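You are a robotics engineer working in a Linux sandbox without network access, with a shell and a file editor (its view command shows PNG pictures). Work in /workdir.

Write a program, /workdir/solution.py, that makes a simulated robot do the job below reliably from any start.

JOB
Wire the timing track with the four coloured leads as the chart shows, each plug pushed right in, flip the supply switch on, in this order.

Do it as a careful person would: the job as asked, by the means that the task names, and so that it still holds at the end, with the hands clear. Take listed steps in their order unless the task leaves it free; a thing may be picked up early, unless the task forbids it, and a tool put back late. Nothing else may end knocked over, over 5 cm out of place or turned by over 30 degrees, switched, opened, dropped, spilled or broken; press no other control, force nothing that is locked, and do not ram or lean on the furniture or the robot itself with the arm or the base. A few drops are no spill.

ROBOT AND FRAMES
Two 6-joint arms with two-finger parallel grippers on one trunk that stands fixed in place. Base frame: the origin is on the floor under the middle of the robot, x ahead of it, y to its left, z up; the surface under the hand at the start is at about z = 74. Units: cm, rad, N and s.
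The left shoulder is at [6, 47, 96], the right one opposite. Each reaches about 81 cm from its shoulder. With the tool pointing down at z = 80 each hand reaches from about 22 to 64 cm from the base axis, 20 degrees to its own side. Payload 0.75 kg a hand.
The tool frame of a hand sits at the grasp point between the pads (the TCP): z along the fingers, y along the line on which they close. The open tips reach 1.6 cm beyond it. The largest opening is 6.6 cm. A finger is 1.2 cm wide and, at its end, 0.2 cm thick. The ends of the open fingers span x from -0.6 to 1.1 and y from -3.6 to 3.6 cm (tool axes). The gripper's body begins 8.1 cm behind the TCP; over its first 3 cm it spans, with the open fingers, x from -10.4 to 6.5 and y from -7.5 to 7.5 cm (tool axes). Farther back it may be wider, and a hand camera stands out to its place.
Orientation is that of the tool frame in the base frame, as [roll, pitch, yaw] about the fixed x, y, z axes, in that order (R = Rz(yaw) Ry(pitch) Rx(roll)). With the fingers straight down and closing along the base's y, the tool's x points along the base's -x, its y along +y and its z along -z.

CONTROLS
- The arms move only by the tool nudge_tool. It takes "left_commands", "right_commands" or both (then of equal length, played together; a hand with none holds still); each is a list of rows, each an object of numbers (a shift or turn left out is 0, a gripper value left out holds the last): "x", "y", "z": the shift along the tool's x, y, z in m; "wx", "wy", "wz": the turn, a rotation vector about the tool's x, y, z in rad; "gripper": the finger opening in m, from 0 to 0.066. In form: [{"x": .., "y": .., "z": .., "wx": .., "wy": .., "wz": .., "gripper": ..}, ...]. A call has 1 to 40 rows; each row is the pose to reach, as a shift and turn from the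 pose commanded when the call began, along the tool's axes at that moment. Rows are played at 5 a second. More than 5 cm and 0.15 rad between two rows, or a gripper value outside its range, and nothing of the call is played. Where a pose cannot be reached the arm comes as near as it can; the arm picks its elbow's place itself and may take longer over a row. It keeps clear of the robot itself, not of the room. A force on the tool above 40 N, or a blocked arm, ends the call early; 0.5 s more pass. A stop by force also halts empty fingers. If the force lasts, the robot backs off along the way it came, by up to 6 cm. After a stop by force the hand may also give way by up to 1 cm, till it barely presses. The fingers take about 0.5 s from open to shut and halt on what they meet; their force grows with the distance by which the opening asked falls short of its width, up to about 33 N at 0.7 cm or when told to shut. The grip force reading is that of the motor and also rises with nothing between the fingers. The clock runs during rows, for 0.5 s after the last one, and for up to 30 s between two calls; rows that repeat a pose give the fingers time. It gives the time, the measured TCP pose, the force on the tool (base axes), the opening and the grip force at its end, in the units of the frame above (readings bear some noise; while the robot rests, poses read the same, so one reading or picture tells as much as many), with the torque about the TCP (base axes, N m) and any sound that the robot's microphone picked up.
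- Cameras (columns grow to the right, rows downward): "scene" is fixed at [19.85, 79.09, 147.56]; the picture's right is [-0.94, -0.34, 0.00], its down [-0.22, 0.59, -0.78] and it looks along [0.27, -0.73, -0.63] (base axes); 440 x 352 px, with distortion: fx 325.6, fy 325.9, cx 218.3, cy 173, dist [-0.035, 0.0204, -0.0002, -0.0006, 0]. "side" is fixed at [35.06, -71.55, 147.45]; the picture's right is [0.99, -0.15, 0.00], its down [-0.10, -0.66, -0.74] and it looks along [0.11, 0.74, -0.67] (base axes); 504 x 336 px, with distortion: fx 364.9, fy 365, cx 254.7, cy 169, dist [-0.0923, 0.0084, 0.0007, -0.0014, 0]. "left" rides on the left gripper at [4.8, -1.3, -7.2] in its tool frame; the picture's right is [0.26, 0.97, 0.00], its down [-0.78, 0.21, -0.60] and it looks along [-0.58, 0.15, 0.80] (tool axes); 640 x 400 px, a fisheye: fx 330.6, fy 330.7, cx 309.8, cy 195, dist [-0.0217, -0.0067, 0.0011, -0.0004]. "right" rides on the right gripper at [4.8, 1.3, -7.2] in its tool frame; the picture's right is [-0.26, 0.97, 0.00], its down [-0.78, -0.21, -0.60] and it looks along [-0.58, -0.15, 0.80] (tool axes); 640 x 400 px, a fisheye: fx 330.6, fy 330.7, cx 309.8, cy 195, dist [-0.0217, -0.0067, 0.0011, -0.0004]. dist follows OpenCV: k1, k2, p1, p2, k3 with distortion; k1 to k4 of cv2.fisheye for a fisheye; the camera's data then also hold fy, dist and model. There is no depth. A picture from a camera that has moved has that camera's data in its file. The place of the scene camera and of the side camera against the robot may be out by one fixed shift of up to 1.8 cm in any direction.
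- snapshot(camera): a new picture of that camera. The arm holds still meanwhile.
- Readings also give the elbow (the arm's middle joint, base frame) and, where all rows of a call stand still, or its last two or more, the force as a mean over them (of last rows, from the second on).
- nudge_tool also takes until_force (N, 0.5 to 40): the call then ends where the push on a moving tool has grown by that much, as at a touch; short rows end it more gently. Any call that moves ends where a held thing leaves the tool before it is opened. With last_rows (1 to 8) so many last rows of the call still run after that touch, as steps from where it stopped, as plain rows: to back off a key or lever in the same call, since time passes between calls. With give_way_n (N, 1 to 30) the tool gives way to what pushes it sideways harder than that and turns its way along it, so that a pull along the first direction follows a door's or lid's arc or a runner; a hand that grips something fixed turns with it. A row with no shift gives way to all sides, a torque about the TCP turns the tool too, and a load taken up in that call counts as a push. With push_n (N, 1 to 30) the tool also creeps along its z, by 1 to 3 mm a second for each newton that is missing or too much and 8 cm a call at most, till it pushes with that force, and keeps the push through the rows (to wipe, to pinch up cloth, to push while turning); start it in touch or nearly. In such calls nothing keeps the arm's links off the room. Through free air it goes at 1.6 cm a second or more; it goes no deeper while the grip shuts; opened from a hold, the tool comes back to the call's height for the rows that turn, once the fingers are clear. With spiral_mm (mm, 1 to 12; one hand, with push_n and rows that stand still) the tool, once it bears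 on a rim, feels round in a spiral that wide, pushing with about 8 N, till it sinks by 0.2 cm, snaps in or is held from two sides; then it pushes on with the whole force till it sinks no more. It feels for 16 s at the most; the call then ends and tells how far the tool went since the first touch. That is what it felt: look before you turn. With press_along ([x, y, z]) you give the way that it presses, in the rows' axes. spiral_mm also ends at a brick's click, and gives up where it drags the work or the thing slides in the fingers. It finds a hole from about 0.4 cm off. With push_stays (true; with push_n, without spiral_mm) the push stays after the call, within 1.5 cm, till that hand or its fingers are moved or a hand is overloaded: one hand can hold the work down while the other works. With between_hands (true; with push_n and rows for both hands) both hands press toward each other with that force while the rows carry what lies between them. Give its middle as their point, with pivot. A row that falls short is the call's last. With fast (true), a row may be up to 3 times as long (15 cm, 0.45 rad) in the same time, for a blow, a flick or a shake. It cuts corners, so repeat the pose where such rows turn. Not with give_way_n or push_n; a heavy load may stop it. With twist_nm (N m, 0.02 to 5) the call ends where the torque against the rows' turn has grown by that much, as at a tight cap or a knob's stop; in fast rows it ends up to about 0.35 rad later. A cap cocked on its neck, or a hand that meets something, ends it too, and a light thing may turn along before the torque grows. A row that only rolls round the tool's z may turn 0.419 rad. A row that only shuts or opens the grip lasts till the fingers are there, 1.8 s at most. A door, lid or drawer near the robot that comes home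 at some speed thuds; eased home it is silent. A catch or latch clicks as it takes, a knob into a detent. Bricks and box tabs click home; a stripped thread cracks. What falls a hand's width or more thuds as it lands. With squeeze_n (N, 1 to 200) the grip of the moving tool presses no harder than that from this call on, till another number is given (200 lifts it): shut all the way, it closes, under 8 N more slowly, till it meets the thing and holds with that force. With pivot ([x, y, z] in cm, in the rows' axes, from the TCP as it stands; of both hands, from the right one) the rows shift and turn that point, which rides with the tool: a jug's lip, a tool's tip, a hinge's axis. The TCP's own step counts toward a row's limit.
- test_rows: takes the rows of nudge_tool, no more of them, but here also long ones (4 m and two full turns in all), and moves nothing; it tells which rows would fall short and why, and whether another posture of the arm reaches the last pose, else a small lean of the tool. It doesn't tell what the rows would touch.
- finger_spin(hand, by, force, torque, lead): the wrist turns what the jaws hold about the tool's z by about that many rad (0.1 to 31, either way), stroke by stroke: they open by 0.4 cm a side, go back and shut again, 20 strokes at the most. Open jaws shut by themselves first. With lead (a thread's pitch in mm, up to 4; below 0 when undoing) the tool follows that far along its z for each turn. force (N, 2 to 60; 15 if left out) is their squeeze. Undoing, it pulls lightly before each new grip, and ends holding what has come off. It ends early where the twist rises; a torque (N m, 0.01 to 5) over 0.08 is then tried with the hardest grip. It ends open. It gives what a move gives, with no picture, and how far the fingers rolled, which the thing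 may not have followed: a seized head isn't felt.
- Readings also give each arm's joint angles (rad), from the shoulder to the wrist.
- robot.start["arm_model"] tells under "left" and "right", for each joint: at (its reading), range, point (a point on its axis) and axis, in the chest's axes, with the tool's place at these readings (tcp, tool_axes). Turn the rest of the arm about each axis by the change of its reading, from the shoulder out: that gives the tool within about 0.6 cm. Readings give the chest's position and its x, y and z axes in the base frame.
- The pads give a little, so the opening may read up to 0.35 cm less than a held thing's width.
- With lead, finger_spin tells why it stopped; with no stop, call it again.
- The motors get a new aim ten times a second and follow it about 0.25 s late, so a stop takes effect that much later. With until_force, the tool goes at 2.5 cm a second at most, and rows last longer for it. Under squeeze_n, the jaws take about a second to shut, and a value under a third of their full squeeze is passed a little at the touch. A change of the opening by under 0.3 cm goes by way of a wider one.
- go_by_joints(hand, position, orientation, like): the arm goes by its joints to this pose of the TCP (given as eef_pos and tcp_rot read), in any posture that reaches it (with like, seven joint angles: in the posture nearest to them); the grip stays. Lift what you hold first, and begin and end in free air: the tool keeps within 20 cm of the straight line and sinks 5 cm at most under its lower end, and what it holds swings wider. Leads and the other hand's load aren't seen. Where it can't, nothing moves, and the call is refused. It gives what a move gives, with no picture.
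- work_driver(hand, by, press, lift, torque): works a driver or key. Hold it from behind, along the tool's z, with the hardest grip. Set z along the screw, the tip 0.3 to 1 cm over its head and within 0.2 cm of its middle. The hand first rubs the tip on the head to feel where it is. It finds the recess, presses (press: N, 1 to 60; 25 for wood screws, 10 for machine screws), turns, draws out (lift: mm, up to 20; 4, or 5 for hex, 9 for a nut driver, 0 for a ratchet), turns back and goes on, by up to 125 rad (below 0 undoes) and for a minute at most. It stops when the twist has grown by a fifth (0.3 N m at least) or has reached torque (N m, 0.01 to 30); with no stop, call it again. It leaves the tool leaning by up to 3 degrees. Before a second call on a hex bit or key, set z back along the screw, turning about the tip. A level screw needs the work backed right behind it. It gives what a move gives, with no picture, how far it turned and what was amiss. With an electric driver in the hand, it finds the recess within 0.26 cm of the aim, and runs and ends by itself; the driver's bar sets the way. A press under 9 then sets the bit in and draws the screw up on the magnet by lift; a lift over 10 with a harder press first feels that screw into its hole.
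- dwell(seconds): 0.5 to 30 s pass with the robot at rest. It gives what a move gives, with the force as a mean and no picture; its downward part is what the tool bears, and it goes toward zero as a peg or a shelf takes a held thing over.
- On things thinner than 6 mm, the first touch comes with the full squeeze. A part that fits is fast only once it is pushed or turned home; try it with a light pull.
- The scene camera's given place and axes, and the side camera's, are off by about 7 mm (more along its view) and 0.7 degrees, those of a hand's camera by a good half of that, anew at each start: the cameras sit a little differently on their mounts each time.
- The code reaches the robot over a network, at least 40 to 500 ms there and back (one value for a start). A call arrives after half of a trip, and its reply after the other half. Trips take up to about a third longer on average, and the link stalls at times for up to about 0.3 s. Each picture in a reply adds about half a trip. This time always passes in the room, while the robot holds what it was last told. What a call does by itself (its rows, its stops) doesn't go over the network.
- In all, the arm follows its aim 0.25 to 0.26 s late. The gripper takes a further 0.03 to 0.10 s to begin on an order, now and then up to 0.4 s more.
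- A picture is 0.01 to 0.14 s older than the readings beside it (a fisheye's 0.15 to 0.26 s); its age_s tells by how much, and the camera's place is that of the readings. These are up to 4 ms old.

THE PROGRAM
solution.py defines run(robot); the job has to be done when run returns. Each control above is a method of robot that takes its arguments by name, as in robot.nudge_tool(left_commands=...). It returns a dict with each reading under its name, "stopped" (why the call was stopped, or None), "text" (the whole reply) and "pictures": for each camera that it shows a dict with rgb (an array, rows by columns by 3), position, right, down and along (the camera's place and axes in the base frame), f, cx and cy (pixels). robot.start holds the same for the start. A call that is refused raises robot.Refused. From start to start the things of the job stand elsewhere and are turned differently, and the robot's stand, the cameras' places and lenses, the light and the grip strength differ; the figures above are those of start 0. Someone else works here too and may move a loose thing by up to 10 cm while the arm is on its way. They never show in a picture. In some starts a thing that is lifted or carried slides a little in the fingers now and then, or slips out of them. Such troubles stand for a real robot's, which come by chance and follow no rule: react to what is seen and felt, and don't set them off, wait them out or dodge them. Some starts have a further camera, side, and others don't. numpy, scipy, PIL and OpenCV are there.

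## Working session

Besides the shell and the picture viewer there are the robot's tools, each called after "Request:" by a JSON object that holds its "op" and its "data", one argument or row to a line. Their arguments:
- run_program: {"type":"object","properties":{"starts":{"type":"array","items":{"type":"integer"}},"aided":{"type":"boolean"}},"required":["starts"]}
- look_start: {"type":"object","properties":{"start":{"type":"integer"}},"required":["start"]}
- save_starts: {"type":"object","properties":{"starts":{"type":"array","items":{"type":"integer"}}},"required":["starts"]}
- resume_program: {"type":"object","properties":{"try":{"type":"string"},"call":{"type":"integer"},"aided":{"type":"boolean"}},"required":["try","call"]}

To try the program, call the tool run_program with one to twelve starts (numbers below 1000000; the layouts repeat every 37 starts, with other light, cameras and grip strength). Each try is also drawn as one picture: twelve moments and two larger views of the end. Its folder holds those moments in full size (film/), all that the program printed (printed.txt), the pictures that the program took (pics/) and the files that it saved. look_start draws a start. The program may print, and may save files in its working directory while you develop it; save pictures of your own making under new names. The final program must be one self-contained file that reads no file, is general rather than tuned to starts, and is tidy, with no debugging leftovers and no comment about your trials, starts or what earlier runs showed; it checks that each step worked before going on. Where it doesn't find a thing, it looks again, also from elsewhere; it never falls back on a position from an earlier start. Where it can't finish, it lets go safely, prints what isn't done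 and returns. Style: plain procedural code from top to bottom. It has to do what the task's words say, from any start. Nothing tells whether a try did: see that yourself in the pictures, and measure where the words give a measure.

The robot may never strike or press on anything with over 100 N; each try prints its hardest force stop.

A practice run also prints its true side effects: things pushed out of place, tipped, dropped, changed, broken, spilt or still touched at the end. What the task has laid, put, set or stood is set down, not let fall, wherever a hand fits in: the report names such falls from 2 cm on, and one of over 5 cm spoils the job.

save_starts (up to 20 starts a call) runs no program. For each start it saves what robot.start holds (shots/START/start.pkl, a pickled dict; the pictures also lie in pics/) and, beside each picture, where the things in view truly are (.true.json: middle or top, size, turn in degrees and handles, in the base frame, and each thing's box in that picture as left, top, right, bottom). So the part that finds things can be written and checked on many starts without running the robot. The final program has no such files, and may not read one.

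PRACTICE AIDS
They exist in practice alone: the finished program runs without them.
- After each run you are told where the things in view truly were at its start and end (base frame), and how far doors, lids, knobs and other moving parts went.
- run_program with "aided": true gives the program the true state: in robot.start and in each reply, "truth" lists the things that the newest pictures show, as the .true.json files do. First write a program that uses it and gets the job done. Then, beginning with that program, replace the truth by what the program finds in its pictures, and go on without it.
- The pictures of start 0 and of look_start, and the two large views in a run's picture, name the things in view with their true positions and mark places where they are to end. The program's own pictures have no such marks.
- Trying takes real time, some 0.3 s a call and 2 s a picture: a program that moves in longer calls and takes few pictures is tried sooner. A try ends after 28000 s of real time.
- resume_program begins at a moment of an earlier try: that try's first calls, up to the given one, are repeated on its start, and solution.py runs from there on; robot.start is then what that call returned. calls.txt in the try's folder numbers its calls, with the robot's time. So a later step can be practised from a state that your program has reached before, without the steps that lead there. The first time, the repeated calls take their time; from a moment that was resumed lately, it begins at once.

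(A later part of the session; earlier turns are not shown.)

```bash
cd /workdir; dev/sm 020
```

```text
== 020_start100
 24 STEP FINISH plug_in right [0.35] 0.0
 42 RESULT FINISH right [-0.3 0.02 -0.01] [0.78 0.01 -0.01] [1.46 -0.01 -0.04] True
   gap -0.06/1.00
 54 STEP START pull_clear left [0.01 47.06 0.2] [79.1] [0.6 0. -0.75 2.7 0.48] [-11.99 49.06 0.2] [79.1]
 75 STEP START plug_in left [0.35] -0.0
 92 RESULT START left [-0.35 -0.06 0.02] [0.45 0. -0.01] [1.51 -0.01 -0.07] True
   gap -0.10/1.00
108 STEP 2 pull_clear left [-9.98 18.08 0.2] [91.5] [0.1 0. 0. 2. 0.08] [-25.98 10.08 0.2] [91.5]
118 SETBACK the left hand was stopped: stopped in row 13 (left hand): the arm was blocked; the commanded pose is now the measured one
131 STEP 2 plug_in left [0.35] -0.0
147 RESULT 2 left [-0.23 0.01 0.] [0.58 0.03 -0.01] [1.5 -0.01 -0.04] True
   gap -0.07/1.00
159 STEP DC OUT plug_in right [0.35] 0.0
175 RESULT DC OUT right [-0.19 -0.1 -0.2] [0.51 -0.01 -0.16] [1.17 -0.01 -0.19] True
   gap -0.11/0.88
187 STEP 1 plug_in left [0.35] -0.0
204 RESULT 1 left [-0.43 -0.02 -0.03] [0.48 0.05 0.02] [1.45 -0. -0.02] True
   gap -0.06/1.00
218 STEP DC IN pull_clear left [-16.21 26.49 0.2] [69.6] [0.1 0. 0. 2. 0.08] [-20.21 10.49 0.2] [69.6]
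240 STEP DC IN plug_in left [0.35] -0.0
257 RESULT DC IN left [-0.3 0.05 -0.22] [0.51 0.03 -0.1] [1.11 -0.07 -0.15] True
   gap -0.01/0.88
273 STEP SPLIT plug_in left [0.35] -0.0
290 RESULT SPLIT left [-0.21 0.03 -0.1] [0.64 0.05 -0.04] [1.51 -0. -0.05] True
   gap -0.09/1.00
304 STEP 3 plug_in left [0.35] -0.0
322 RESULT 3 left [-0.33 -0.05 0.] [0.5 0.05 -0.06] [1.43 -0.07 -0.13] True
   gap -0.06/1.00 0.04/1.00 -0.04/0.96 -0.06/1.00 -0.03/1.00 -0.05/1.00 -0.01/0.84 -0.08/0.87 -0.03/0.98
349 lamp 0
357 lamp 43
358 END real 551 cpu 27 sim 515.60
== 020_start79
 24 STEP START plug_in left [0.35] -0.0
 40 RESULT START left [-0.21 -0.11 0.09] [0.65 0.01 -0.] [1.47 -0.01 -0.06] True
   gap -0.08/1.00
 52 STEP FINISH plug_in right [0.35] 0.0
 68 RESULT FINISH right [-0.28 0.11 0.08] [0.55 0.01 -0.04] [1.47 0.01 -0.06] True
   gap -0.05/1.00
 80 STEP 1 plug_in left [0.35] -0.0
 97 RESULT 1 left [-0.26 -0.06 -0.08] [0.76 0.02 -0.05] [1.44 -0. -0.08] True
   gap -0.02/1.00
109 STEP 2 plug_in left [0.35] -0.0
125 RESULT 2 left [-0.23 -0.25 0.02] [0.2 -0.34 -0.02] [0.14 -0.34 -0.05] False
132 RESULT 2 left [-0.3 -0.06 -0.05] [0.71 0.01 -0.05] [1.54 0.01 -0.07] True
   gap -0.06/1.00
144 STEP DC OUT plug_in right [0.35] 0.0
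161 RESULT DC OUT right [-0.37 -0.05 -0.] [0.47 -0.01 -0.06] [1.14 -0.01 -0.08] True
   gap -0.00/0.91
173 STEP DC IN plug_in left [0.35] -0.13962634015954636
190 RESULT DC IN left [-0.36 0.08 -0.02] [0.46 -0.05 -0.04] [1.04 -0.05 -0.06] True
   gap -0.14/0.95
204 STEP SPLIT plug_in left [0.35] -0.0
221 SETBACK the fingers don't come down astride the lead
231 STEP SPLIT plug_in left [0.35] -0.0
248 SETBACK the fingers don't come down astride the lead
258 STEP SPLIT pull_clear left [-27.59 24.29 0.2] [89.1] [0.1 0. 0. 2. 0.08] [-25.59 20.29 0.2] [89.1]
275 SETBACK the fingers don't come down astride the lead
285 STEP SPLIT pull_clear left [-27.57 26.29 0.2] [75.] [0.1 0. 0. 2. 0.08] [-25.57 40.29 0.2] [75.]
302 SETBACK the fingers don't come down astride the lead
312 STEP SPLIT plug_in left [0.35] -0.0
329 SETBACK the fingers don't come down astride the lead
341 STEP SPLIT pull_clear left [-27.54 26.37 0.2] [78.] [0.1 0. 0. 2. 0.08] [-25.54 22.37 0.2] [78.]
358 SETBACK the fingers don't come down astride the lead
368 STEP SPLIT lay_aside left [0.35] [-13. 20.93 0.] [75.]
385 SETBACK the fingers don't come down astride the lead
395 STEP 3 pull_clear right [-28.19 -11.71 0.2] [-93.4] [0.1 0. 0. 2. 0.08] [-26.19 -1.71 0.2] [-93.4]
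412 SETBACK the fingers don't come down astride the lead
422 STEP 3 pull_clear right [-28.17 -11.53 0.2] [-90.4] [0.1 0. 0. 2. 0.08] [-26.17 0.47 0.2] [-90.4]
439 SETBACK the fingers don't come down astride the lead
449 STEP SPLIT lay_aside left [0.35] [-13. 20.93 0.] [75.]
466 SETBACK the fingers don't come down astride the lead
476 STEP SPLIT pull_clear left [-27.56 26.32 0.2] [80.6] [0.1 0. 0. 2. 0.08] [-25.56 22.32 0.2] [80.6]
493 SETBACK the fingers don't come down astride the lead
503 STEP 3 pull_clear right [-28.17 -11.71 0.2] [-90.7] [0.1 0. 0. 2. 0.08] [-26.17 0.29 0.2] [-90.7]
520 SETBACK the fingers don't come down astride the lead
532 STEP SPLIT plug_in left [0.35] -0.0
549 SETBACK the fingers don't come down astride the lead
552 END real 651 cpu 30 sim 741.90
```

```bash
cd /workdir; wc -l src/*; dev/sm 020
```

```text
  197 src/a_model.py
  302 src/b_arm.py
  305 src/c_see.py
  144 src/d_plugs.py
  151 src/e_look.py
  284 src/f_work.py
  164 src/g_plan.py
   45 src/h_switch.py
 1592 total
== 020_start100
 24 STEP FINISH plug_in right [0.35] 0.0
 42 RESULT FINISH right [-0.3 0.02 -0.01] [0.78 0.01 -0.01] [1.46 -0.01 -0.04] True
   gap -0.06/1.00
 54 STEP START pull_clear left [0.01 47.06 0.2] [79.1] [0.6 0. -0.75 2.7 0.48] [-11.99 49.06 0.2] [79.1]
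 75 STEP START plug_in left [0.35] -0.0
 92 RESULT START left [-0.35 -0.06 0.02] [0.45 0. -0.01] [1.51 -0.01 -0.07] True
   gap -0.10/1.00
108 STEP 2 pull_clear left [-9.98 18.08 0.2] [91.5] [0.1 0. 0. 2. 0.08] [-25.98 10.08 0.2] [91.5]
118 SETBACK the left hand was stopped: stopped in row 13 (left hand): the arm was blocked; the commanded pose is now the measured one
131 STEP 2 plug_in left [0.35] -0.0
147 RESULT 2 left [-0.23 0.01 0.] [0.58 0.03 -0.01] [1.5 -0.01 -0.04] True
   gap -0.07/1.00
159 STEP DC OUT plug_in right [0.35] 0.0
175 RESULT DC OUT right [-0.19 -0.1 -0.2] [0.51 -0.01 -0.16] [1.17 -0.01 -0.19] True
   gap -0.11/0.88
187 STEP 1 plug_in left [0.35] -0.0
204 RESULT 1 left [-0.43 -0.02 -0.03] [0.48 0.05 0.02] [1.45 -0. -0.02] True
   gap -0.06/1.00
218 STEP DC IN pull_clear left [-16.21 26.49 0.2] [69.6] [0.1 0. 0. 2. 0.08] [-20.21 10.49 0.2] [69.6]
240 STEP DC IN plug_in left [0.35] -0.0
257 RESULT DC IN left [-0.3 0.05 -0.22] [0.51 0.03 -0.1] [1.11 -0.07 -0.15] True
   gap -0.01/0.88
273 STEP SPLIT plug_in left [0.35] -0.0
290 RESULT SPLIT left [-0.21 0.03 -0.1] [0.64 0.05 -0.04] [1.51 -0. -0.05] True
   gap -0.09/1.00
304 STEP 3 plug_in left [0.35] -0.0
322 RESULT 3 left [-0.33 -0.05 0.] [0.5 0.05 -0.06] [1.43 -0.07 -0.13] True
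   gap -0.06/1.00 0.04/1.00 -0.04/0.96 -0.06/1.00 -0.03/1.00 -0.05/1.00 -0.01/0.84 -0.08/0.87 -0.03/0.98
349 lamp 0
357 lamp 43
358 END real 551 cpu 27 sim 515.60
== 020_start79
 24 STEP START plug_in left [0.35] -0.0
 40 RESULT START left [-0.21 -0.11 0.09] [0.65 0.01 -0.] [1.47 -0.01 -0.06] True
   gap -0.08/1.00
 52 STEP FINISH plug_in right [0.35] 0.0
 68 RESULT FINISH right [-0.28 0.11 0.08] [0.55 0.01 -0.04] [1.47 0.01 -0.06] True
   gap -0.05/1.00
 80 STEP 1 plug_in left [0.35] -0.0
 97 RESULT 1 left [-0.26 -0.06 -0.08] [0.76 0.02 -0.05] [1.44 -0. -0.08] True
   gap -0.02/1.00
109 STEP 2 plug_in left [0.35] -0.0
125 RESULT 2 left [-0.23 -0.25 0.02] [0.2 -0.34 -0.02] [0.14 -0.34 -0.05] False
132 RESULT 2 left [-0.3 -0.06 -0.05] [0.71 0.01 -0.05] [1.54 0.01 -0.07] True
   gap -0.06/1.00
144 STEP DC OUT plug_in right [0.35] 0.0
161 RESULT DC OUT right [-0.37 -0.05 -0.] [0.47 -0.01 -0.06] [1.14 -0.01 -0.08] True
   gap -0.00/0.91
173 STEP DC IN plug_in left [0.35] -0.13962634015954636
190 RESULT DC IN left [-0.36 0.08 -0.02] [0.46 -0.05 -0.04] [1.04 -0.05 -0.06] True
   gap -0.14/0.95
204 STEP SPLIT plug_in left [0.35] -0.0
221 SETBACK the fingers don't come down astride the lead
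231 STEP SPLIT plug_in left [0.35] -0.0
248 SETBACK the fingers don't come down astride the lead
258 STEP SPLIT pull_clear left [-27.59 24.29 0.2] [89.1] [0.1 0. 0. 2. 0.08] [-25.59 20.29 0.2] [89.1]
275 SETBACK the fingers don't come down astride the lead
285 STEP SPLIT pull_clear left [-27.57 26.29 0.2] [75.] [0.1 0. 0. 2. 0.08] [-25.57 40.29 0.2] [75.]
302 SETBACK the fingers don't come down astride the lead
312 STEP SPLIT plug_in left [0.35] -0.0
329 SETBACK the fingers don't come down astride the lead
341 STEP SPLIT pull_clear left [-27.54 26.37 0.2] [78.] [0.1 0. 0. 2. 0.08] [-25.54 22.37 0.2] [78.]
358 SETBACK the fingers don't come down astride the lead
368 STEP SPLIT lay_aside left [0.35] [-13. 20.93 0.] [75.]
385 SETBACK the fingers don't come down astride the lead
395 STEP 3 pull_clear right [-28.19 -11.71 0.2] [-93.4] [0.1 0. 0. 2. 0.08] [-26.19 -1.71 0.2] [-93.4]
412 SETBACK the fingers don't come down astride the lead
422 STEP 3 pull_clear right [-28.17 -11.53 0.2] [-90.4] [0.1 0. 0. 2. 0.08] [-26.17 0.47 0.2] [-90.4]
439 SETBACK the fingers don't come down astride the lead
449 STEP SPLIT lay_aside left [0.35] [-13. 20.93 0.] [75.]
466 SETBACK the fingers don't come down astride the lead
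476 STEP SPLIT pull_clear left [-27.56 26.32 0.2] [80.6] [0.1 0. 0. 2. 0.08] [-25.56 22.32 0.2] [80.6]
493 SETBACK the fingers don't come down astride the lead
503 STEP 3 pull_clear right [-28.17 -11.71 0.2] [-90.7] [0.1 0. 0. 2. 0.08] [-26.17 0.29 0.2] [-90.7]
520 SETBACK the fingers don't come down astride the lead
532 STEP SPLIT plug_in left [0.35] -0.0
549 SETBACK the fingers don't come down astride the lead
552 END real 651 cpu 30 sim 741.90
```

```bash
cd /workdir; cat src/a_model.py src/b_arm.py
```

```text
"""Wire the timing track as its chart shows, then switch the supply on.

Places are in cm, in the frame of the track's row of boxes: the origin lies on the table under
the supply's socket, x runs into the boxes, y along them to the left and z up. The hand cameras
find this frame from the print on the boxes, which also calibrates the arms as they work.
A plug's frame sits in the middle of its body's front face, with x along the pin.
"""
from collections import Counter, namedtuple
from contextlib import suppress
from functools import lru_cache
from itertools import product
from types import SimpleNamespace

import cv2
import numpy as np
from numpy.linalg import inv, norm
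from scipy import ndimage
from scipy.spatial.transform import Rotation

# ---------------------------------------------------------------- the things of the job

# The chart: for each lead its socket on the timer, and the one on a gate or the supply.
CHART = {"green": ("1", "START"), "black": ("DC IN", "DC OUT"), "red": ("2", "FINISH"), "yellow": ("3", "SPLIT")}
# Boxes: x of the front, y of the middle, width, height.
BOXES = {
    "START": (1.5, 51.0, 5.5, 7.5),
    "SPLIT": (1.5, 39.5, 5.5, 7.5),
    "timer": (0.0, 21.0, 19.9, 7.9),
    "supply": (0.0, 0.0, 8.8, 7.0),
    "FINISH": (1.5, -14.5, 5.5, 7.5),
}
# Sockets: box, y, radius of the hole.
SOCKETS = {
    "START": ("START", 51.0, 0.2),
    "SPLIT": ("SPLIT", 39.5, 0.2),
    "1": ("timer", 28.2, 0.2),
    "2": ("timer", 23.4, 0.2),
    "3": ("timer", 18.6, 0.2),
    "DC IN": ("timer", 13.8, 0.3),
    "DC OUT": ("supply", 0.0, 0.3),
    "FINISH": ("FINISH", -14.5, 0.2),
}
SOCKET_Z = 4.0
BOX_DEPTH = 12.0
TABLE_HEIGHT = 74.0  # in the base frame
TABLE_X, TABLE_Y = (-31.0, 2.5), (-32.0, 57.5)  # the free table before the boxes
# What stands on the table, by its lowest and highest corner: the boxes, the arches, the switch, the track, a tray.
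OBSTACLES = np.array(
    [[[x, y - width / 2, 0], [BOX_DEPTH, y + width / 2, height]] for x, y, width, height in BOXES.values()]
    + [[[7, BOXES[gate][1] - 0.8, 0], [25, BOXES[gate][1] + 0.8, height]]
       for gate, height in (("START", 17.1), ("SPLIT", 16.1), ("FINISH", 11.6))]
    + [[[2.5, -1.2, 0], [5.7, 1.2, 8.4]], [[9, -19, 0], [23, 56, 9]], [[-6, -41, 0], [14, -20.5, 5]]])
# Print on the fronts: box, text, y of its middle, z of its base line, height of a capital.
LABELS = [
    ("START", "START", 51.0, 6.05, 0.998),
    ("SPLIT", "SPLIT", 39.5, 5.99, 1.136),
    ("timer", "Skelvane", 25.76, 6.27, 1.113),
    ("timer", "LAP", 19.79, 6.27, 1.098),
    ("timer", "TIMER", 15.28, 6.27, 1.098),
    ("timer", "1", 28.2, 1.25, 1.166),
    ("timer", "2", 23.4, 1.25, 1.145),
    ("timer", "3", 18.6, 1.25, 1.145),
    ("timer", "DC IN", 13.8, 1.41, 0.846),
    ("supply", "12 V SUPPLY", 0.0, 5.65, 0.831),
    ("supply", "DC OUT", 0.0, 1.52, 0.594),
    ("FINISH", "FINISH", -14.5, 6.06, 0.984),
]
# The print's letters, 40 units high: width, and the strokes' middle lines.
GLYPHS = {
    " ": (16, ""),
    "1": (32, "8,32 18,37 17,3|8,3 26,3"),
    "2": (32, "6,32 12,37 21,37 26,32 24,24 8,9 5,3 26,3"),
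    "3": (32, "6,32 11,37 21,37 26,30 21,23 15,21 22,19 26,12 23,5 13,3 6,8"),
    "A": (42, "6,3 21,39 36,3|12,14 30,13"),
    "C": (42, "35,31 31,36 21,37 10,34 6,20 10,7 21,2 31,5 35,10"),
    "D": (42, "8,3 8,37 24,36 33,31 36,18 32,7 20,3 8,3"),
    "E": (39, "32,37 8,36 8,3 33,3|8,20 30,20"),
    "F": (36, "8,3 8,36 30,37|8,18 29,18"),
    "H": (42, "8,3 8,37|34,2 34,37|7,21 35,21"),
    "I": (16, "8,3 8,37"),
    "L": (36, "8,37 8,3 30,3"),
    "M": (48, "7,3 9,38 24,4 39,38 41,3"),
    "N": (42, "7,3 8,38 33,2 34,37"),
    "O": (45, "22,38 10,33 6,19 10,7 22,2 34,6 40,19 35,33 22,38"),
    "P": (39, "8,3 8,37 26,36 33,32 32,22 26,17 8,17"),
    "R": (42, "8,3 8,36 26,37 34,33 35,26 29,19 8,18|24,18 35,2"),
    "S": (39, "31,33 26,37 16,37 10,35 7,29 10,24 31,17 33,11 30,5 22,2 13,3 6,8"),
    "T": (36, "4,37 31,37|18,37 18,3"),
    "U": (42, "8,37 8,11 12,5 21,2 29,5 34,10 34,37"),
    "V": (39, "6,37 20,1 34,37"),
    "Y": (39, "6,38 19,17 32,38|20,19 19,3"),
    "a": (32, "8,25 16,29 24,25 26,4 29,3|24,17 7,14 6,5 13,2 24,8"),
    "e": (32, "6,16 27,17 23,26 16,28 9,25 5,16 9,5 17,2 24,5"),
    "k": (32, "8,38 7,3|24,27 9,12|17,17 26,3"),
    "l": (16, "8,38 8,3"),
    "n": (36, "8,28 8,3|9,23 19,28 26,27 28,21 28,3"),
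    "v": (32, "5,27 16,1 27,28"),
}
KERNING = {"TA": -5, "LY": -6}
PRINT_SCALE = 25  # pixels a cm in the drawings of the fronts

PLUG_RADIUS, BODY_LENGTH, SLEEVE_LENGTH = 0.593, 3.0, 0.9
GRIP_POINT = np.array([-1.8, 0.0, 0.0])
LEAD_LENGTH = 46.0
# Pins: length, radius.
PINS = {"green": (1.4, 0.175), "yellow": (1.4, 0.175), "red": (1.4, 0.175), "black": (0.95, 0.275)}

# ---------------------------------------------------------------- the robot's hands

MOVING_JOINTS = [0, 1, 3, 4, 5, 6]
# Points of a finger in tool axes, with y counted outward from half the opening.
FINGER_TIP = np.array([0.49, 0.0, 1.55])
FINGER_EDGES = np.array([
    [[-1.78, 0.47, -3.2], [-0.05, 0.0, 1.55]],
    [[-0.05, 0.0, 1.55], [1.03, 0.0, 1.55]],
    [[0.9, 0.24, 1.59], [1.59, 1.65, -1.78]],
])
FINGER_PARTS = [
    np.array([[-0.05, 0.0, 1.55], [1.03, 0.0, 1.55], [-0.05, 0.15, 1.55], [1.0, 0.15, 1.55], [-2.45, 0.65, -5.05],
              [-2.45, 2.54, -5.05], [1.9, 0.57, -3.69], [1.85, 1.9, -3.0], [1.9, 2.54, -3.69]]),
    np.array([[x, y, z] for x, z in ((1.9, -3.69), (2.72, -4.6), (2.89, -5.02), (2.61, -5.58), (1.23, -8.0),
                                     (-2.45, -8.0), (-2.45, -5.05)) for y in (0.108 * (1.55 - z), 2.54)]),
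]
# The rest of a hand, by lowest and highest corner: the fingers' rail, the wrist, and a camera on either side.
HAND_PARTS = np.array([[[-2.5, -7.5, -9.7], [1.5, 7.5, -7.3]], [[-3.5, -3.5, -20], [3.5, 3.5, -9.7]],
                       [[-11.5, -2.4, -13.5], [-3.5, 2.4, -10]], [[2.5, -3.0, -10.5], [6.5, 3.0, -7]]])


class GiveUp(Exception):
    """A step can't be done."""


# ---------------------------------------------------------------- poses

ABOUT_TURN = np.diag([-1.0, -1.0, 1.0, 1.0])


def turn(vector):
    return cv2.Rodrigues(np.asarray(vector, float))[0]


def rigid(position=(0, 0, 0), rotation=(0, 0, 0)):
    """A 4 x 4 pose from a position and a rotation vector or matrix."""
    pose = np.eye(4)
    pose[:3, :3] = turn(rotation) if np.ndim(rotation) == 1 else Rotation.from_matrix(rotation).as_matrix()
    pose[:3, 3] = position
    return pose


def carry(pose, points):
    return np.asarray(points, float) @ pose[:3, :3].T + pose[:3, 3]


def nudged(pose, step):
    """The pose shifted by step[:3] and turned about its own origin by step[3:], in the outer axes."""
    out = pose.copy()
    out[:3, 3] += step[:3]
    if len(step) > 3:
        out[:3, :3] = turn(step[3:]) @ pose[:3, :3]
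    return out


def step_between(start, end):
    return np.r_[end[:3, 3] - start[:3, 3], Rotation.from_matrix(end[:3, :3] @ start[:3, :3].T).as_rotvec()]


def cross_matrix(v):
    return np.cross(np.eye(3), v)


def wrapped(angle):
    return (angle + np.pi) % (2 * np.pi) - np.pi


def tool_pose(tip, yaw=0.0, tilt=0.0, roll=0.0):
    """The tool with the fingertips at tip, facing along yaw, the fingers tilted ahead and rolled about that way."""
    axes = turn([0, 0, yaw]) @ turn([roll, 0, 0]) @ turn([0, np.pi - tilt, 0])
    return rigid(tip - axes @ FINGER_TIP, axes)


def facing(tool):
    return np.arctan2(-tool[1, 0], -tool[0, 0])


def heading(plug):
    return np.arctan2(plug[1, 0], plug[0, 0])


def socket_place(name):
    box, y, _ = SOCKETS[name]
    return np.array([BOXES[box][0], y, SOCKET_Z])


def colour_for(socket):
    return next(colour for colour, sockets in CHART.items() if socket in sockets)


# ---------------------------------------------------------------- arms

OFFSET_SPREAD = np.radians([1.2, 1.0, 1.2, 3.0, 3.0, 4.0])
PLAY_SPREAD = np.array([0.2, 0.2, 0.2, 0.01, 0.01, 0.01])
# How far (rad) the joints come to rest behind their command, by weight and friction: turning forward, turning back.
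LAGS = np.array([[3.5, -9, 1, 1, 1, 5], [-4.5, -34, -15.5, -1, -2, -5]]) / 1000
COMPLIANCE = np.array([10, 3.7, 3.7, 12, 8, 45]) / 1000  # of the joints, in rad for a N m


def set_up(robot):
    """All that is known about the robot and the table.

    cell.state holds the place and turn of the boxes in the base frame and, for each arm, the offsets
    of its joint readings and the play that is left over at the tool; cell.cov is its covariance.
    """
    cell = SimpleNamespace(robot=robot, hands=[], state=np.zeros(28), fronts=draw_fronts(), seated={},
                           unchecked=[], popped=False, tries=Counter(), misses=Counter(), stops=0,
                           chance=np.random.default_rng(0))
    cell.cov = np.diag(np.r_[2.0, 2.0, 0.7, 0.02, OFFSET_SPREAD, PLAY_SPREAD, OFFSET_SPREAD, PLAY_SPREAD] ** 2)
    chest = rigid(robot.start["chest position"], np.transpose(robot.start["chest axes"]))
    for name, side, slot in (("left", 1, 4), ("right", -1, 16)):
        model = robot.start["arm_model"][name]
        at, limits, points, axes = (np.array(model[key])[MOVING_JOINTS] for key in ("at", "range", "point", "axis"))
        cell.hands.append(SimpleNamespace(
            name=name, side=side, offsets=slice(slot, slot + 6), play=slice(slot + 6, slot + 12),
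            at=at, limits=limits, points=carry(chest, points),
            axes=axes / norm(axes, axis=1)[:, None] @ chest[:3, :3].T,
            home=chest @ rigid(model["tcp"], np.transpose(model["tool_axes"])), read=None, load=None,
            lags=LAGS.copy(), ways=np.zeros(6)))
    take_readings(cell, robot.start)
    for hand in cell.hands:
        hand.aim = hand.read
        hand.mount = inv(hand.read) @ given_pose(robot.start["pictures"][hand.name])
    return cell


def take_readings(cell, reply):
    """Notes the readings. What is known of an arm's play fades as the arm moves. A pop is a plug coming out."""
    if "pop" in str(reply.get("heard")):
        cell.popped = True
        cell.unchecked += [socket for socket in cell.seated if socket not in cell.unchecked]
    for hand in cell.hands:
        turned = Rotation.from_euler("xyz", reply[hand.name + "_tcp_rot"]).as_matrix()
        read = rigid(reply[hand.name + "_eef_pos"], turned)
        if hand.read is not None:
            step = step_between(hand.read, read)
            kept = np.exp(-norm(step[:3]) / 30 - norm(step[3:]))
            cell.state[hand.play] *= kept
            cell.cov[hand.play] *= kept
            cell.cov[:, hand.play] *= kept
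            cell.cov[hand.play, hand.play] += (1 - kept ** 2) * np.diag(PLAY_SPREAD ** 2)
        hand.read = read
        rounded = np.array(reply[hand.name + "_joint angles"])[MOVING_JOINTS]
        fine = solve_joints(hand, read, rounded)
        hand.joints = rounded if fine is None else fine
        hand.width = reply[hand.name + "_gripper_width"]
        hand.force = np.array(reply[hand.name + "_contact_force"])


def forward(hand, joints):
    """The tool's pose in the base frame at these joint angles, and the joints' axes and points."""
    rotation, shift, axes, points = np.eye(3), np.zeros(3), [], []
    for axis, point, angle in zip(hand.axes, hand.points, joints - hand.at):
        axes.append(rotation @ axis)
        points.append(rotation @ point + shift)
        rotation = rotation @ turn(axis * angle)
        shift = points[-1] - rotation @ point
    pose = rigid(shift)
    pose[:3, :3] = rotation
    return pose @ hand.home, np.array(axes), np.array(points)


def solve_joints(hand, pose, joints):
    """The joint angles nearest to the given ones for a pose in the base frame, or None."""
    for _ in range(40):
        now, axes, points = forward(hand, joints)
        weight = np.array([1, 1, 1, 20, 20, 20])
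        error = step_between(now, pose) * weight
        if norm(error) < 1e-3:
            return joints
        jacobian = np.c_[np.cross(axes, now[:3, 3] - points), axes].T * weight[:, None]
        step = np.linalg.solve(jacobian.T @ jacobian + 0.05 * np.eye(6), jacobian.T @ error)
        joints = joints + step * min(1.0, 0.35 / abs(step).max())
    return None


def boxes_in_base(state):
    return rigid(state[:3], [0, 0, state[3]])


def true_tool(cell, hand, state=None):
    """Where the tool truly is."""
    state = cell.state if state is None else state
    pose = forward(hand, hand.joints + state[hand.offsets])[0]
    return nudged(inv(boxes_in_base(state)) @ pose, state[hand.play])


def posture(cell, hand, tool, near=None):
    """The joint readings at which the tool truly has this pose, or None.

    They lie near the given ones, else the elbow is up and the wrist bent down.
    """
    pose = boxes_in_base(cell.state) @ nudged(tool, -cell.state[hand.play])
    if near is None:
        reach = pose[:3, 3] - hand.points[1]
        near = np.array([-hand.side * np.arctan2(reach[1], reach[0]), 0.6, 1.7, 0.0, 0.85, 0.0])
        start, axes, _ = forward(hand, near)
        near[5] = wrapped(facing(pose) - facing(start)) * np.sign(axes[5, 2])
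    joints = solve_joints(hand, pose, near + cell.state[hand.offsets])
    return None if joints is None else wrapped(joints - cell.state[hand.offsets])


def ease(hand, joints):
    """How far (rad) the arm is from a joint's stop, a straight elbow or a straight wrist; below 0 it's too near."""
    if joints is None:
        return -1.0
    to_stop = np.minimum(joints - hand.limits[:, 0], hand.limits[:, 1] - joints).min()
    return min(to_stop - 0.06, (joints[2] - 0.5) / 2, joints[4] - 0.15, 1.9 - abs(joints[3]))


def line(start, end, stride=3.0, swing=None):
    """Poses on the straight way between two, turning about the vertical by swing (else the short way)."""
    if swing is None:
        swing = wrapped(facing(end) - facing(start))
    rest = step_between(start, nudged(end, [0, 0, 0, 0, 0, -swing]))
    count = int(np.ceil(max(norm(rest[:3]) / stride, (abs(swing) + norm(rest[3:])) / 0.13, 1)))
    return [nudged(nudged(start, rest * part), [0, 0, 0, 0, 0, swing * part])
            for part in np.arange(1, count + 1) / count]


def swing_between(cell, hand, start, end):
    """The turn about the vertical between two true poses, the way round that the wrist allows."""
    swing = wrapped(facing(end) - facing(start))
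    first, last = posture(cell, hand, start), posture(cell, hand, end)
    if first is None or last is None:
        return swing
    by_joints = forward(hand, (first + last) / 2)[1][:, 2] @ (last - first)
    return by_joints + wrapped(swing - by_joints)


def way_through(cell, hand, tools, stride=3.0):
    return [tool for start, end in zip(tools, tools[1:])
            for tool in line(start, end, stride, swing_between(cell, hand, start, end))]


def within_reach(cell, hand, *tools, margin=0.0):
    """Whether the arm can take these poses and the straight ways between them."""
    return (all(ease(hand, posture(cell, hand, tool)) >= margin for tool in tools)
            and all(ease(hand, posture(cell, hand, tool)) > -0.03 for tool in way_through(cell, hand, tools)[::2]))


def lag_scale(hand, joints):
    """The shoulder's lag grows with the reach."""
    return np.r_[1, norm((forward(hand, joints)[0][:3, 3] - hand.points[1])[:2]) / 50, 1, 1, 1, 1]


def aim_for(hand, joints):
    """The pose to command so that the joints, turning the way they do, come to rest at these angles."""
    lags = (hand.lags[0] * (1 + hand.ways) + hand.lags[1] * (1 - hand.ways)) / 2
    return forward(hand, joints + lags * lag_scale(hand, joints))[0]


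def realign(cell, hand):
    """Commands the hand's present pose in absolute terms, as rows count from a pose that a stop leaves unknown."""
    hand.ways = np.zeros(6)
    hand.aim = aim_for(hand, hand.joints)
    try:
        reply = cell.robot.go_by_joints(
            hand=hand.name, position=hand.aim[:3, 3].tolist(), like=np.insert(hand.joints, 2, 0.0).tolist(),
            orientation=Rotation.from_matrix(hand.aim[:3, :3]).as_euler("xyz").tolist())
    except cell.robot.Refused:
        hand.aim = hand.read
    else:
        take_readings(cell, reply)
        trace_move(cell, hand, reply, 0, 'BY JOINTS')  #D


def play(cell, hand, aims, opening, wait):
    """Commands these poses in turn, and the opening after a wait of some rows. Gives the last reply's text."""
    aims = [aim for start, end in zip([hand.aim] + aims, aims) for aim in line(start, end, 4.8)]
    for first in range(0, len(aims), 40):
        rows = []
        for aim in aims[first:first + 40]:
            step = step_between(np.eye(4), inv(hand.aim) @ aim) / [100, 100, 100, 1, 1, 1]
            rows.append(dict(zip(("x", "y", "z", "wx", "wy", "wz"), map(float, step))))
            if opening is not None and len(rows) > wait:
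                rows[-1]["gripper"] = min(float(opening) / 100, 0.066)
        try:
            reply = cell.robot.nudge_tool(**{hand.name + "_commands": rows})
        except cell.robot.Refused as reason:
            raise GiveUp(f"a move was refused: {reason}") from reason
        hand.aim = aim
        take_readings(cell, reply)
        trace_move(cell, hand, reply, len(rows), '')  #D
        if reply["stopped"]:
            cell.stops += 1
            realign(cell, hand)
            raise GiveUp(f"the {hand.name} hand was stopped: {reply['stopped']}")
    return reply["text"]


def steer(cell, hand, path, opening=None, wait=0):
    """Leads the joints through these angles, against their friction. Gives the text of the reply."""
    aims = []
    for before, joints in zip([hand.joints] + path, path):
        hand.ways = np.clip(hand.ways + (joints - before) / 0.001, -1, 1)
        aims.append(aim_for(hand, joints))
    hand.target = path[-1]  #D
    return play(cell, hand, aims + aims[-1:], opening, wait)


def joint_path(cell, hand, tools, stride):
    """The joint angles on straight ways through true poses. A stretch out of reach is bridged by the joints."""
    path, skipped = [hand.joints], 0
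    for tool in way_through(cell, hand, [true_tool(cell, hand), *tools], stride):
        joints = posture(cell, hand, tool, path[-1])
        skipped += 1
        if ease(hand, joints) > -0.035 and abs(joints - path[-1]).max() < 0.6 * skipped:
            path += list(np.linspace(path[-1], joints, skipped + 1)[1:])
            skipped = 0
    if skipped:
        raise GiveUp(f"the {hand.name} arm doesn't reach that far")
    return path[1:]


def move(cell, hand, *tools, stride=3.0, opening=None, free=True):
    """Goes through these true poses. From a move in free air it learns how far the joints trail."""
    start, path = hand.joints, joint_path(cell, hand, tools, stride)
    text = steer(cell, hand, path, opening)
    behind = (path[-1] - hand.joints) / lag_scale(hand, hand.joints)
    if free and abs(behind[:3]).max() < 0.015:
        turning = hand.ways * (abs(hand.ways) == 1) * (abs(path[-1] - start) > 0.002)
        hand.lags += (0.2 * abs(turning) + np.outer([0.1, -0.1], turning)) * np.clip(behind, -0.005, 0.005)
        hand.lags = np.clip(hand.lags, LAGS - 0.012, LAGS + 0.012)
    elif free:
        realign(cell, hand)
        text = move(cell, hand, tools[-1], stride=stride, free=False)
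    return text


def shift(cell, hand, step, stride=1.5, **options):
    return move(cell, hand, nudged(true_tool(cell, hand), step), stride=stride, **options)


def yielding(cell, hand):
    """Which way the command must run ahead of the fingertips for them to bear straight on the boxes."""
    pose, axes, points = forward(hand, hand.joints)
    levers = np.cross(axes, carry(pose, FINGER_TIP) - points) @ boxes_in_base(cell.state)[:3, :3]
    way = levers.T @ (COMPLIANCE * levers[:, 0])
    return way / way[0]


def press(cell, hand, way, rows, **options):
    """Lets the robot press along a way by feel, after which the hand must be realigned. Gives the reply's text."""
    along = (true_tool(cell, hand)[:3, :3].T @ way / norm(way)).tolist()
    reply = cell.robot.nudge_tool(**{hand.name + "_commands": [{}] * rows}, press_along=along, **options)
    take_readings(cell, reply)
    trace_move(cell, hand, reply, rows, options)  #D
    return reply["text"]


def set_opening(cell, hand, opening):
    """Lets the arm relax where it is, then opens or shuts the fingers."""
    hand.ways = np.zeros(6)
    steer(cell, hand, [hand.joints] * 4, opening, wait=2)


def distance_to_obstacles(points, seated=()):
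    """How far points are from what stands on the table and from the plugs in these sockets."""
    plug = np.array([[-BODY_LENGTH - SLEEVE_LENGTH, -PLUG_RADIUS, -PLUG_RADIUS], [0, PLUG_RADIUS, PLUG_RADIUS]])
    boxes, points = np.array([*OBSTACLES, *(plug + socket_place(socket) for socket in seated)]), points[:, None]
    return norm(np.maximum(np.maximum(boxes[:, 0] - points, points - boxes[:, 1]), 0), axis=2).min(1)


@lru_cache
def hand_points(opening):
    points = [np.stack(np.meshgrid(*(np.linspace(low, high, int((high - low) / 1.5) + 2) for low, high in part.T)), -1)
              for part in HAND_PARTS]
    for part in FINGER_PARTS:
        for side in (1, -1):
            corners = finger_points(part, side, opening)
            points.append(np.linspace(corners, corners[2], 6))
    return np.vstack([part.reshape(-1, 3) for part in points])


def clearance(cell, tool, opening):
    return distance_to_obstacles(carry(tool, hand_points(round(opening, 1))), cell.seated).min()


def travel(cell, hand, goal, opening):
    """Takes an empty hand to a pose, by a way above and before the boxes if the straight one is tight."""
    start = true_tool(cell, hand)
    wide = max(opening, hand.width)
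    least = min(2.0, clearance(cell, start, wide), clearance(cell, goal, wide)) - 0.2
    for height, back in ((0, 9), (8, -8), (12, -14), (20, -18)):
        stops = [nudged(tool, [min(back - tool[0, 3], 0), 0, max(height - tool[2, 3], 0)]) for tool in (start, goal)]
        if all(clearance(cell, tool, wide) > least for tool in line(*stops, swing=swing_between(cell, hand, *stops))):
            break
    stops = [stop for stop, end in zip(stops, (start, goal)) if norm(stop - end) > 0]
    move(cell, hand, *stops, goal, stride=4.0, opening=opening)
```

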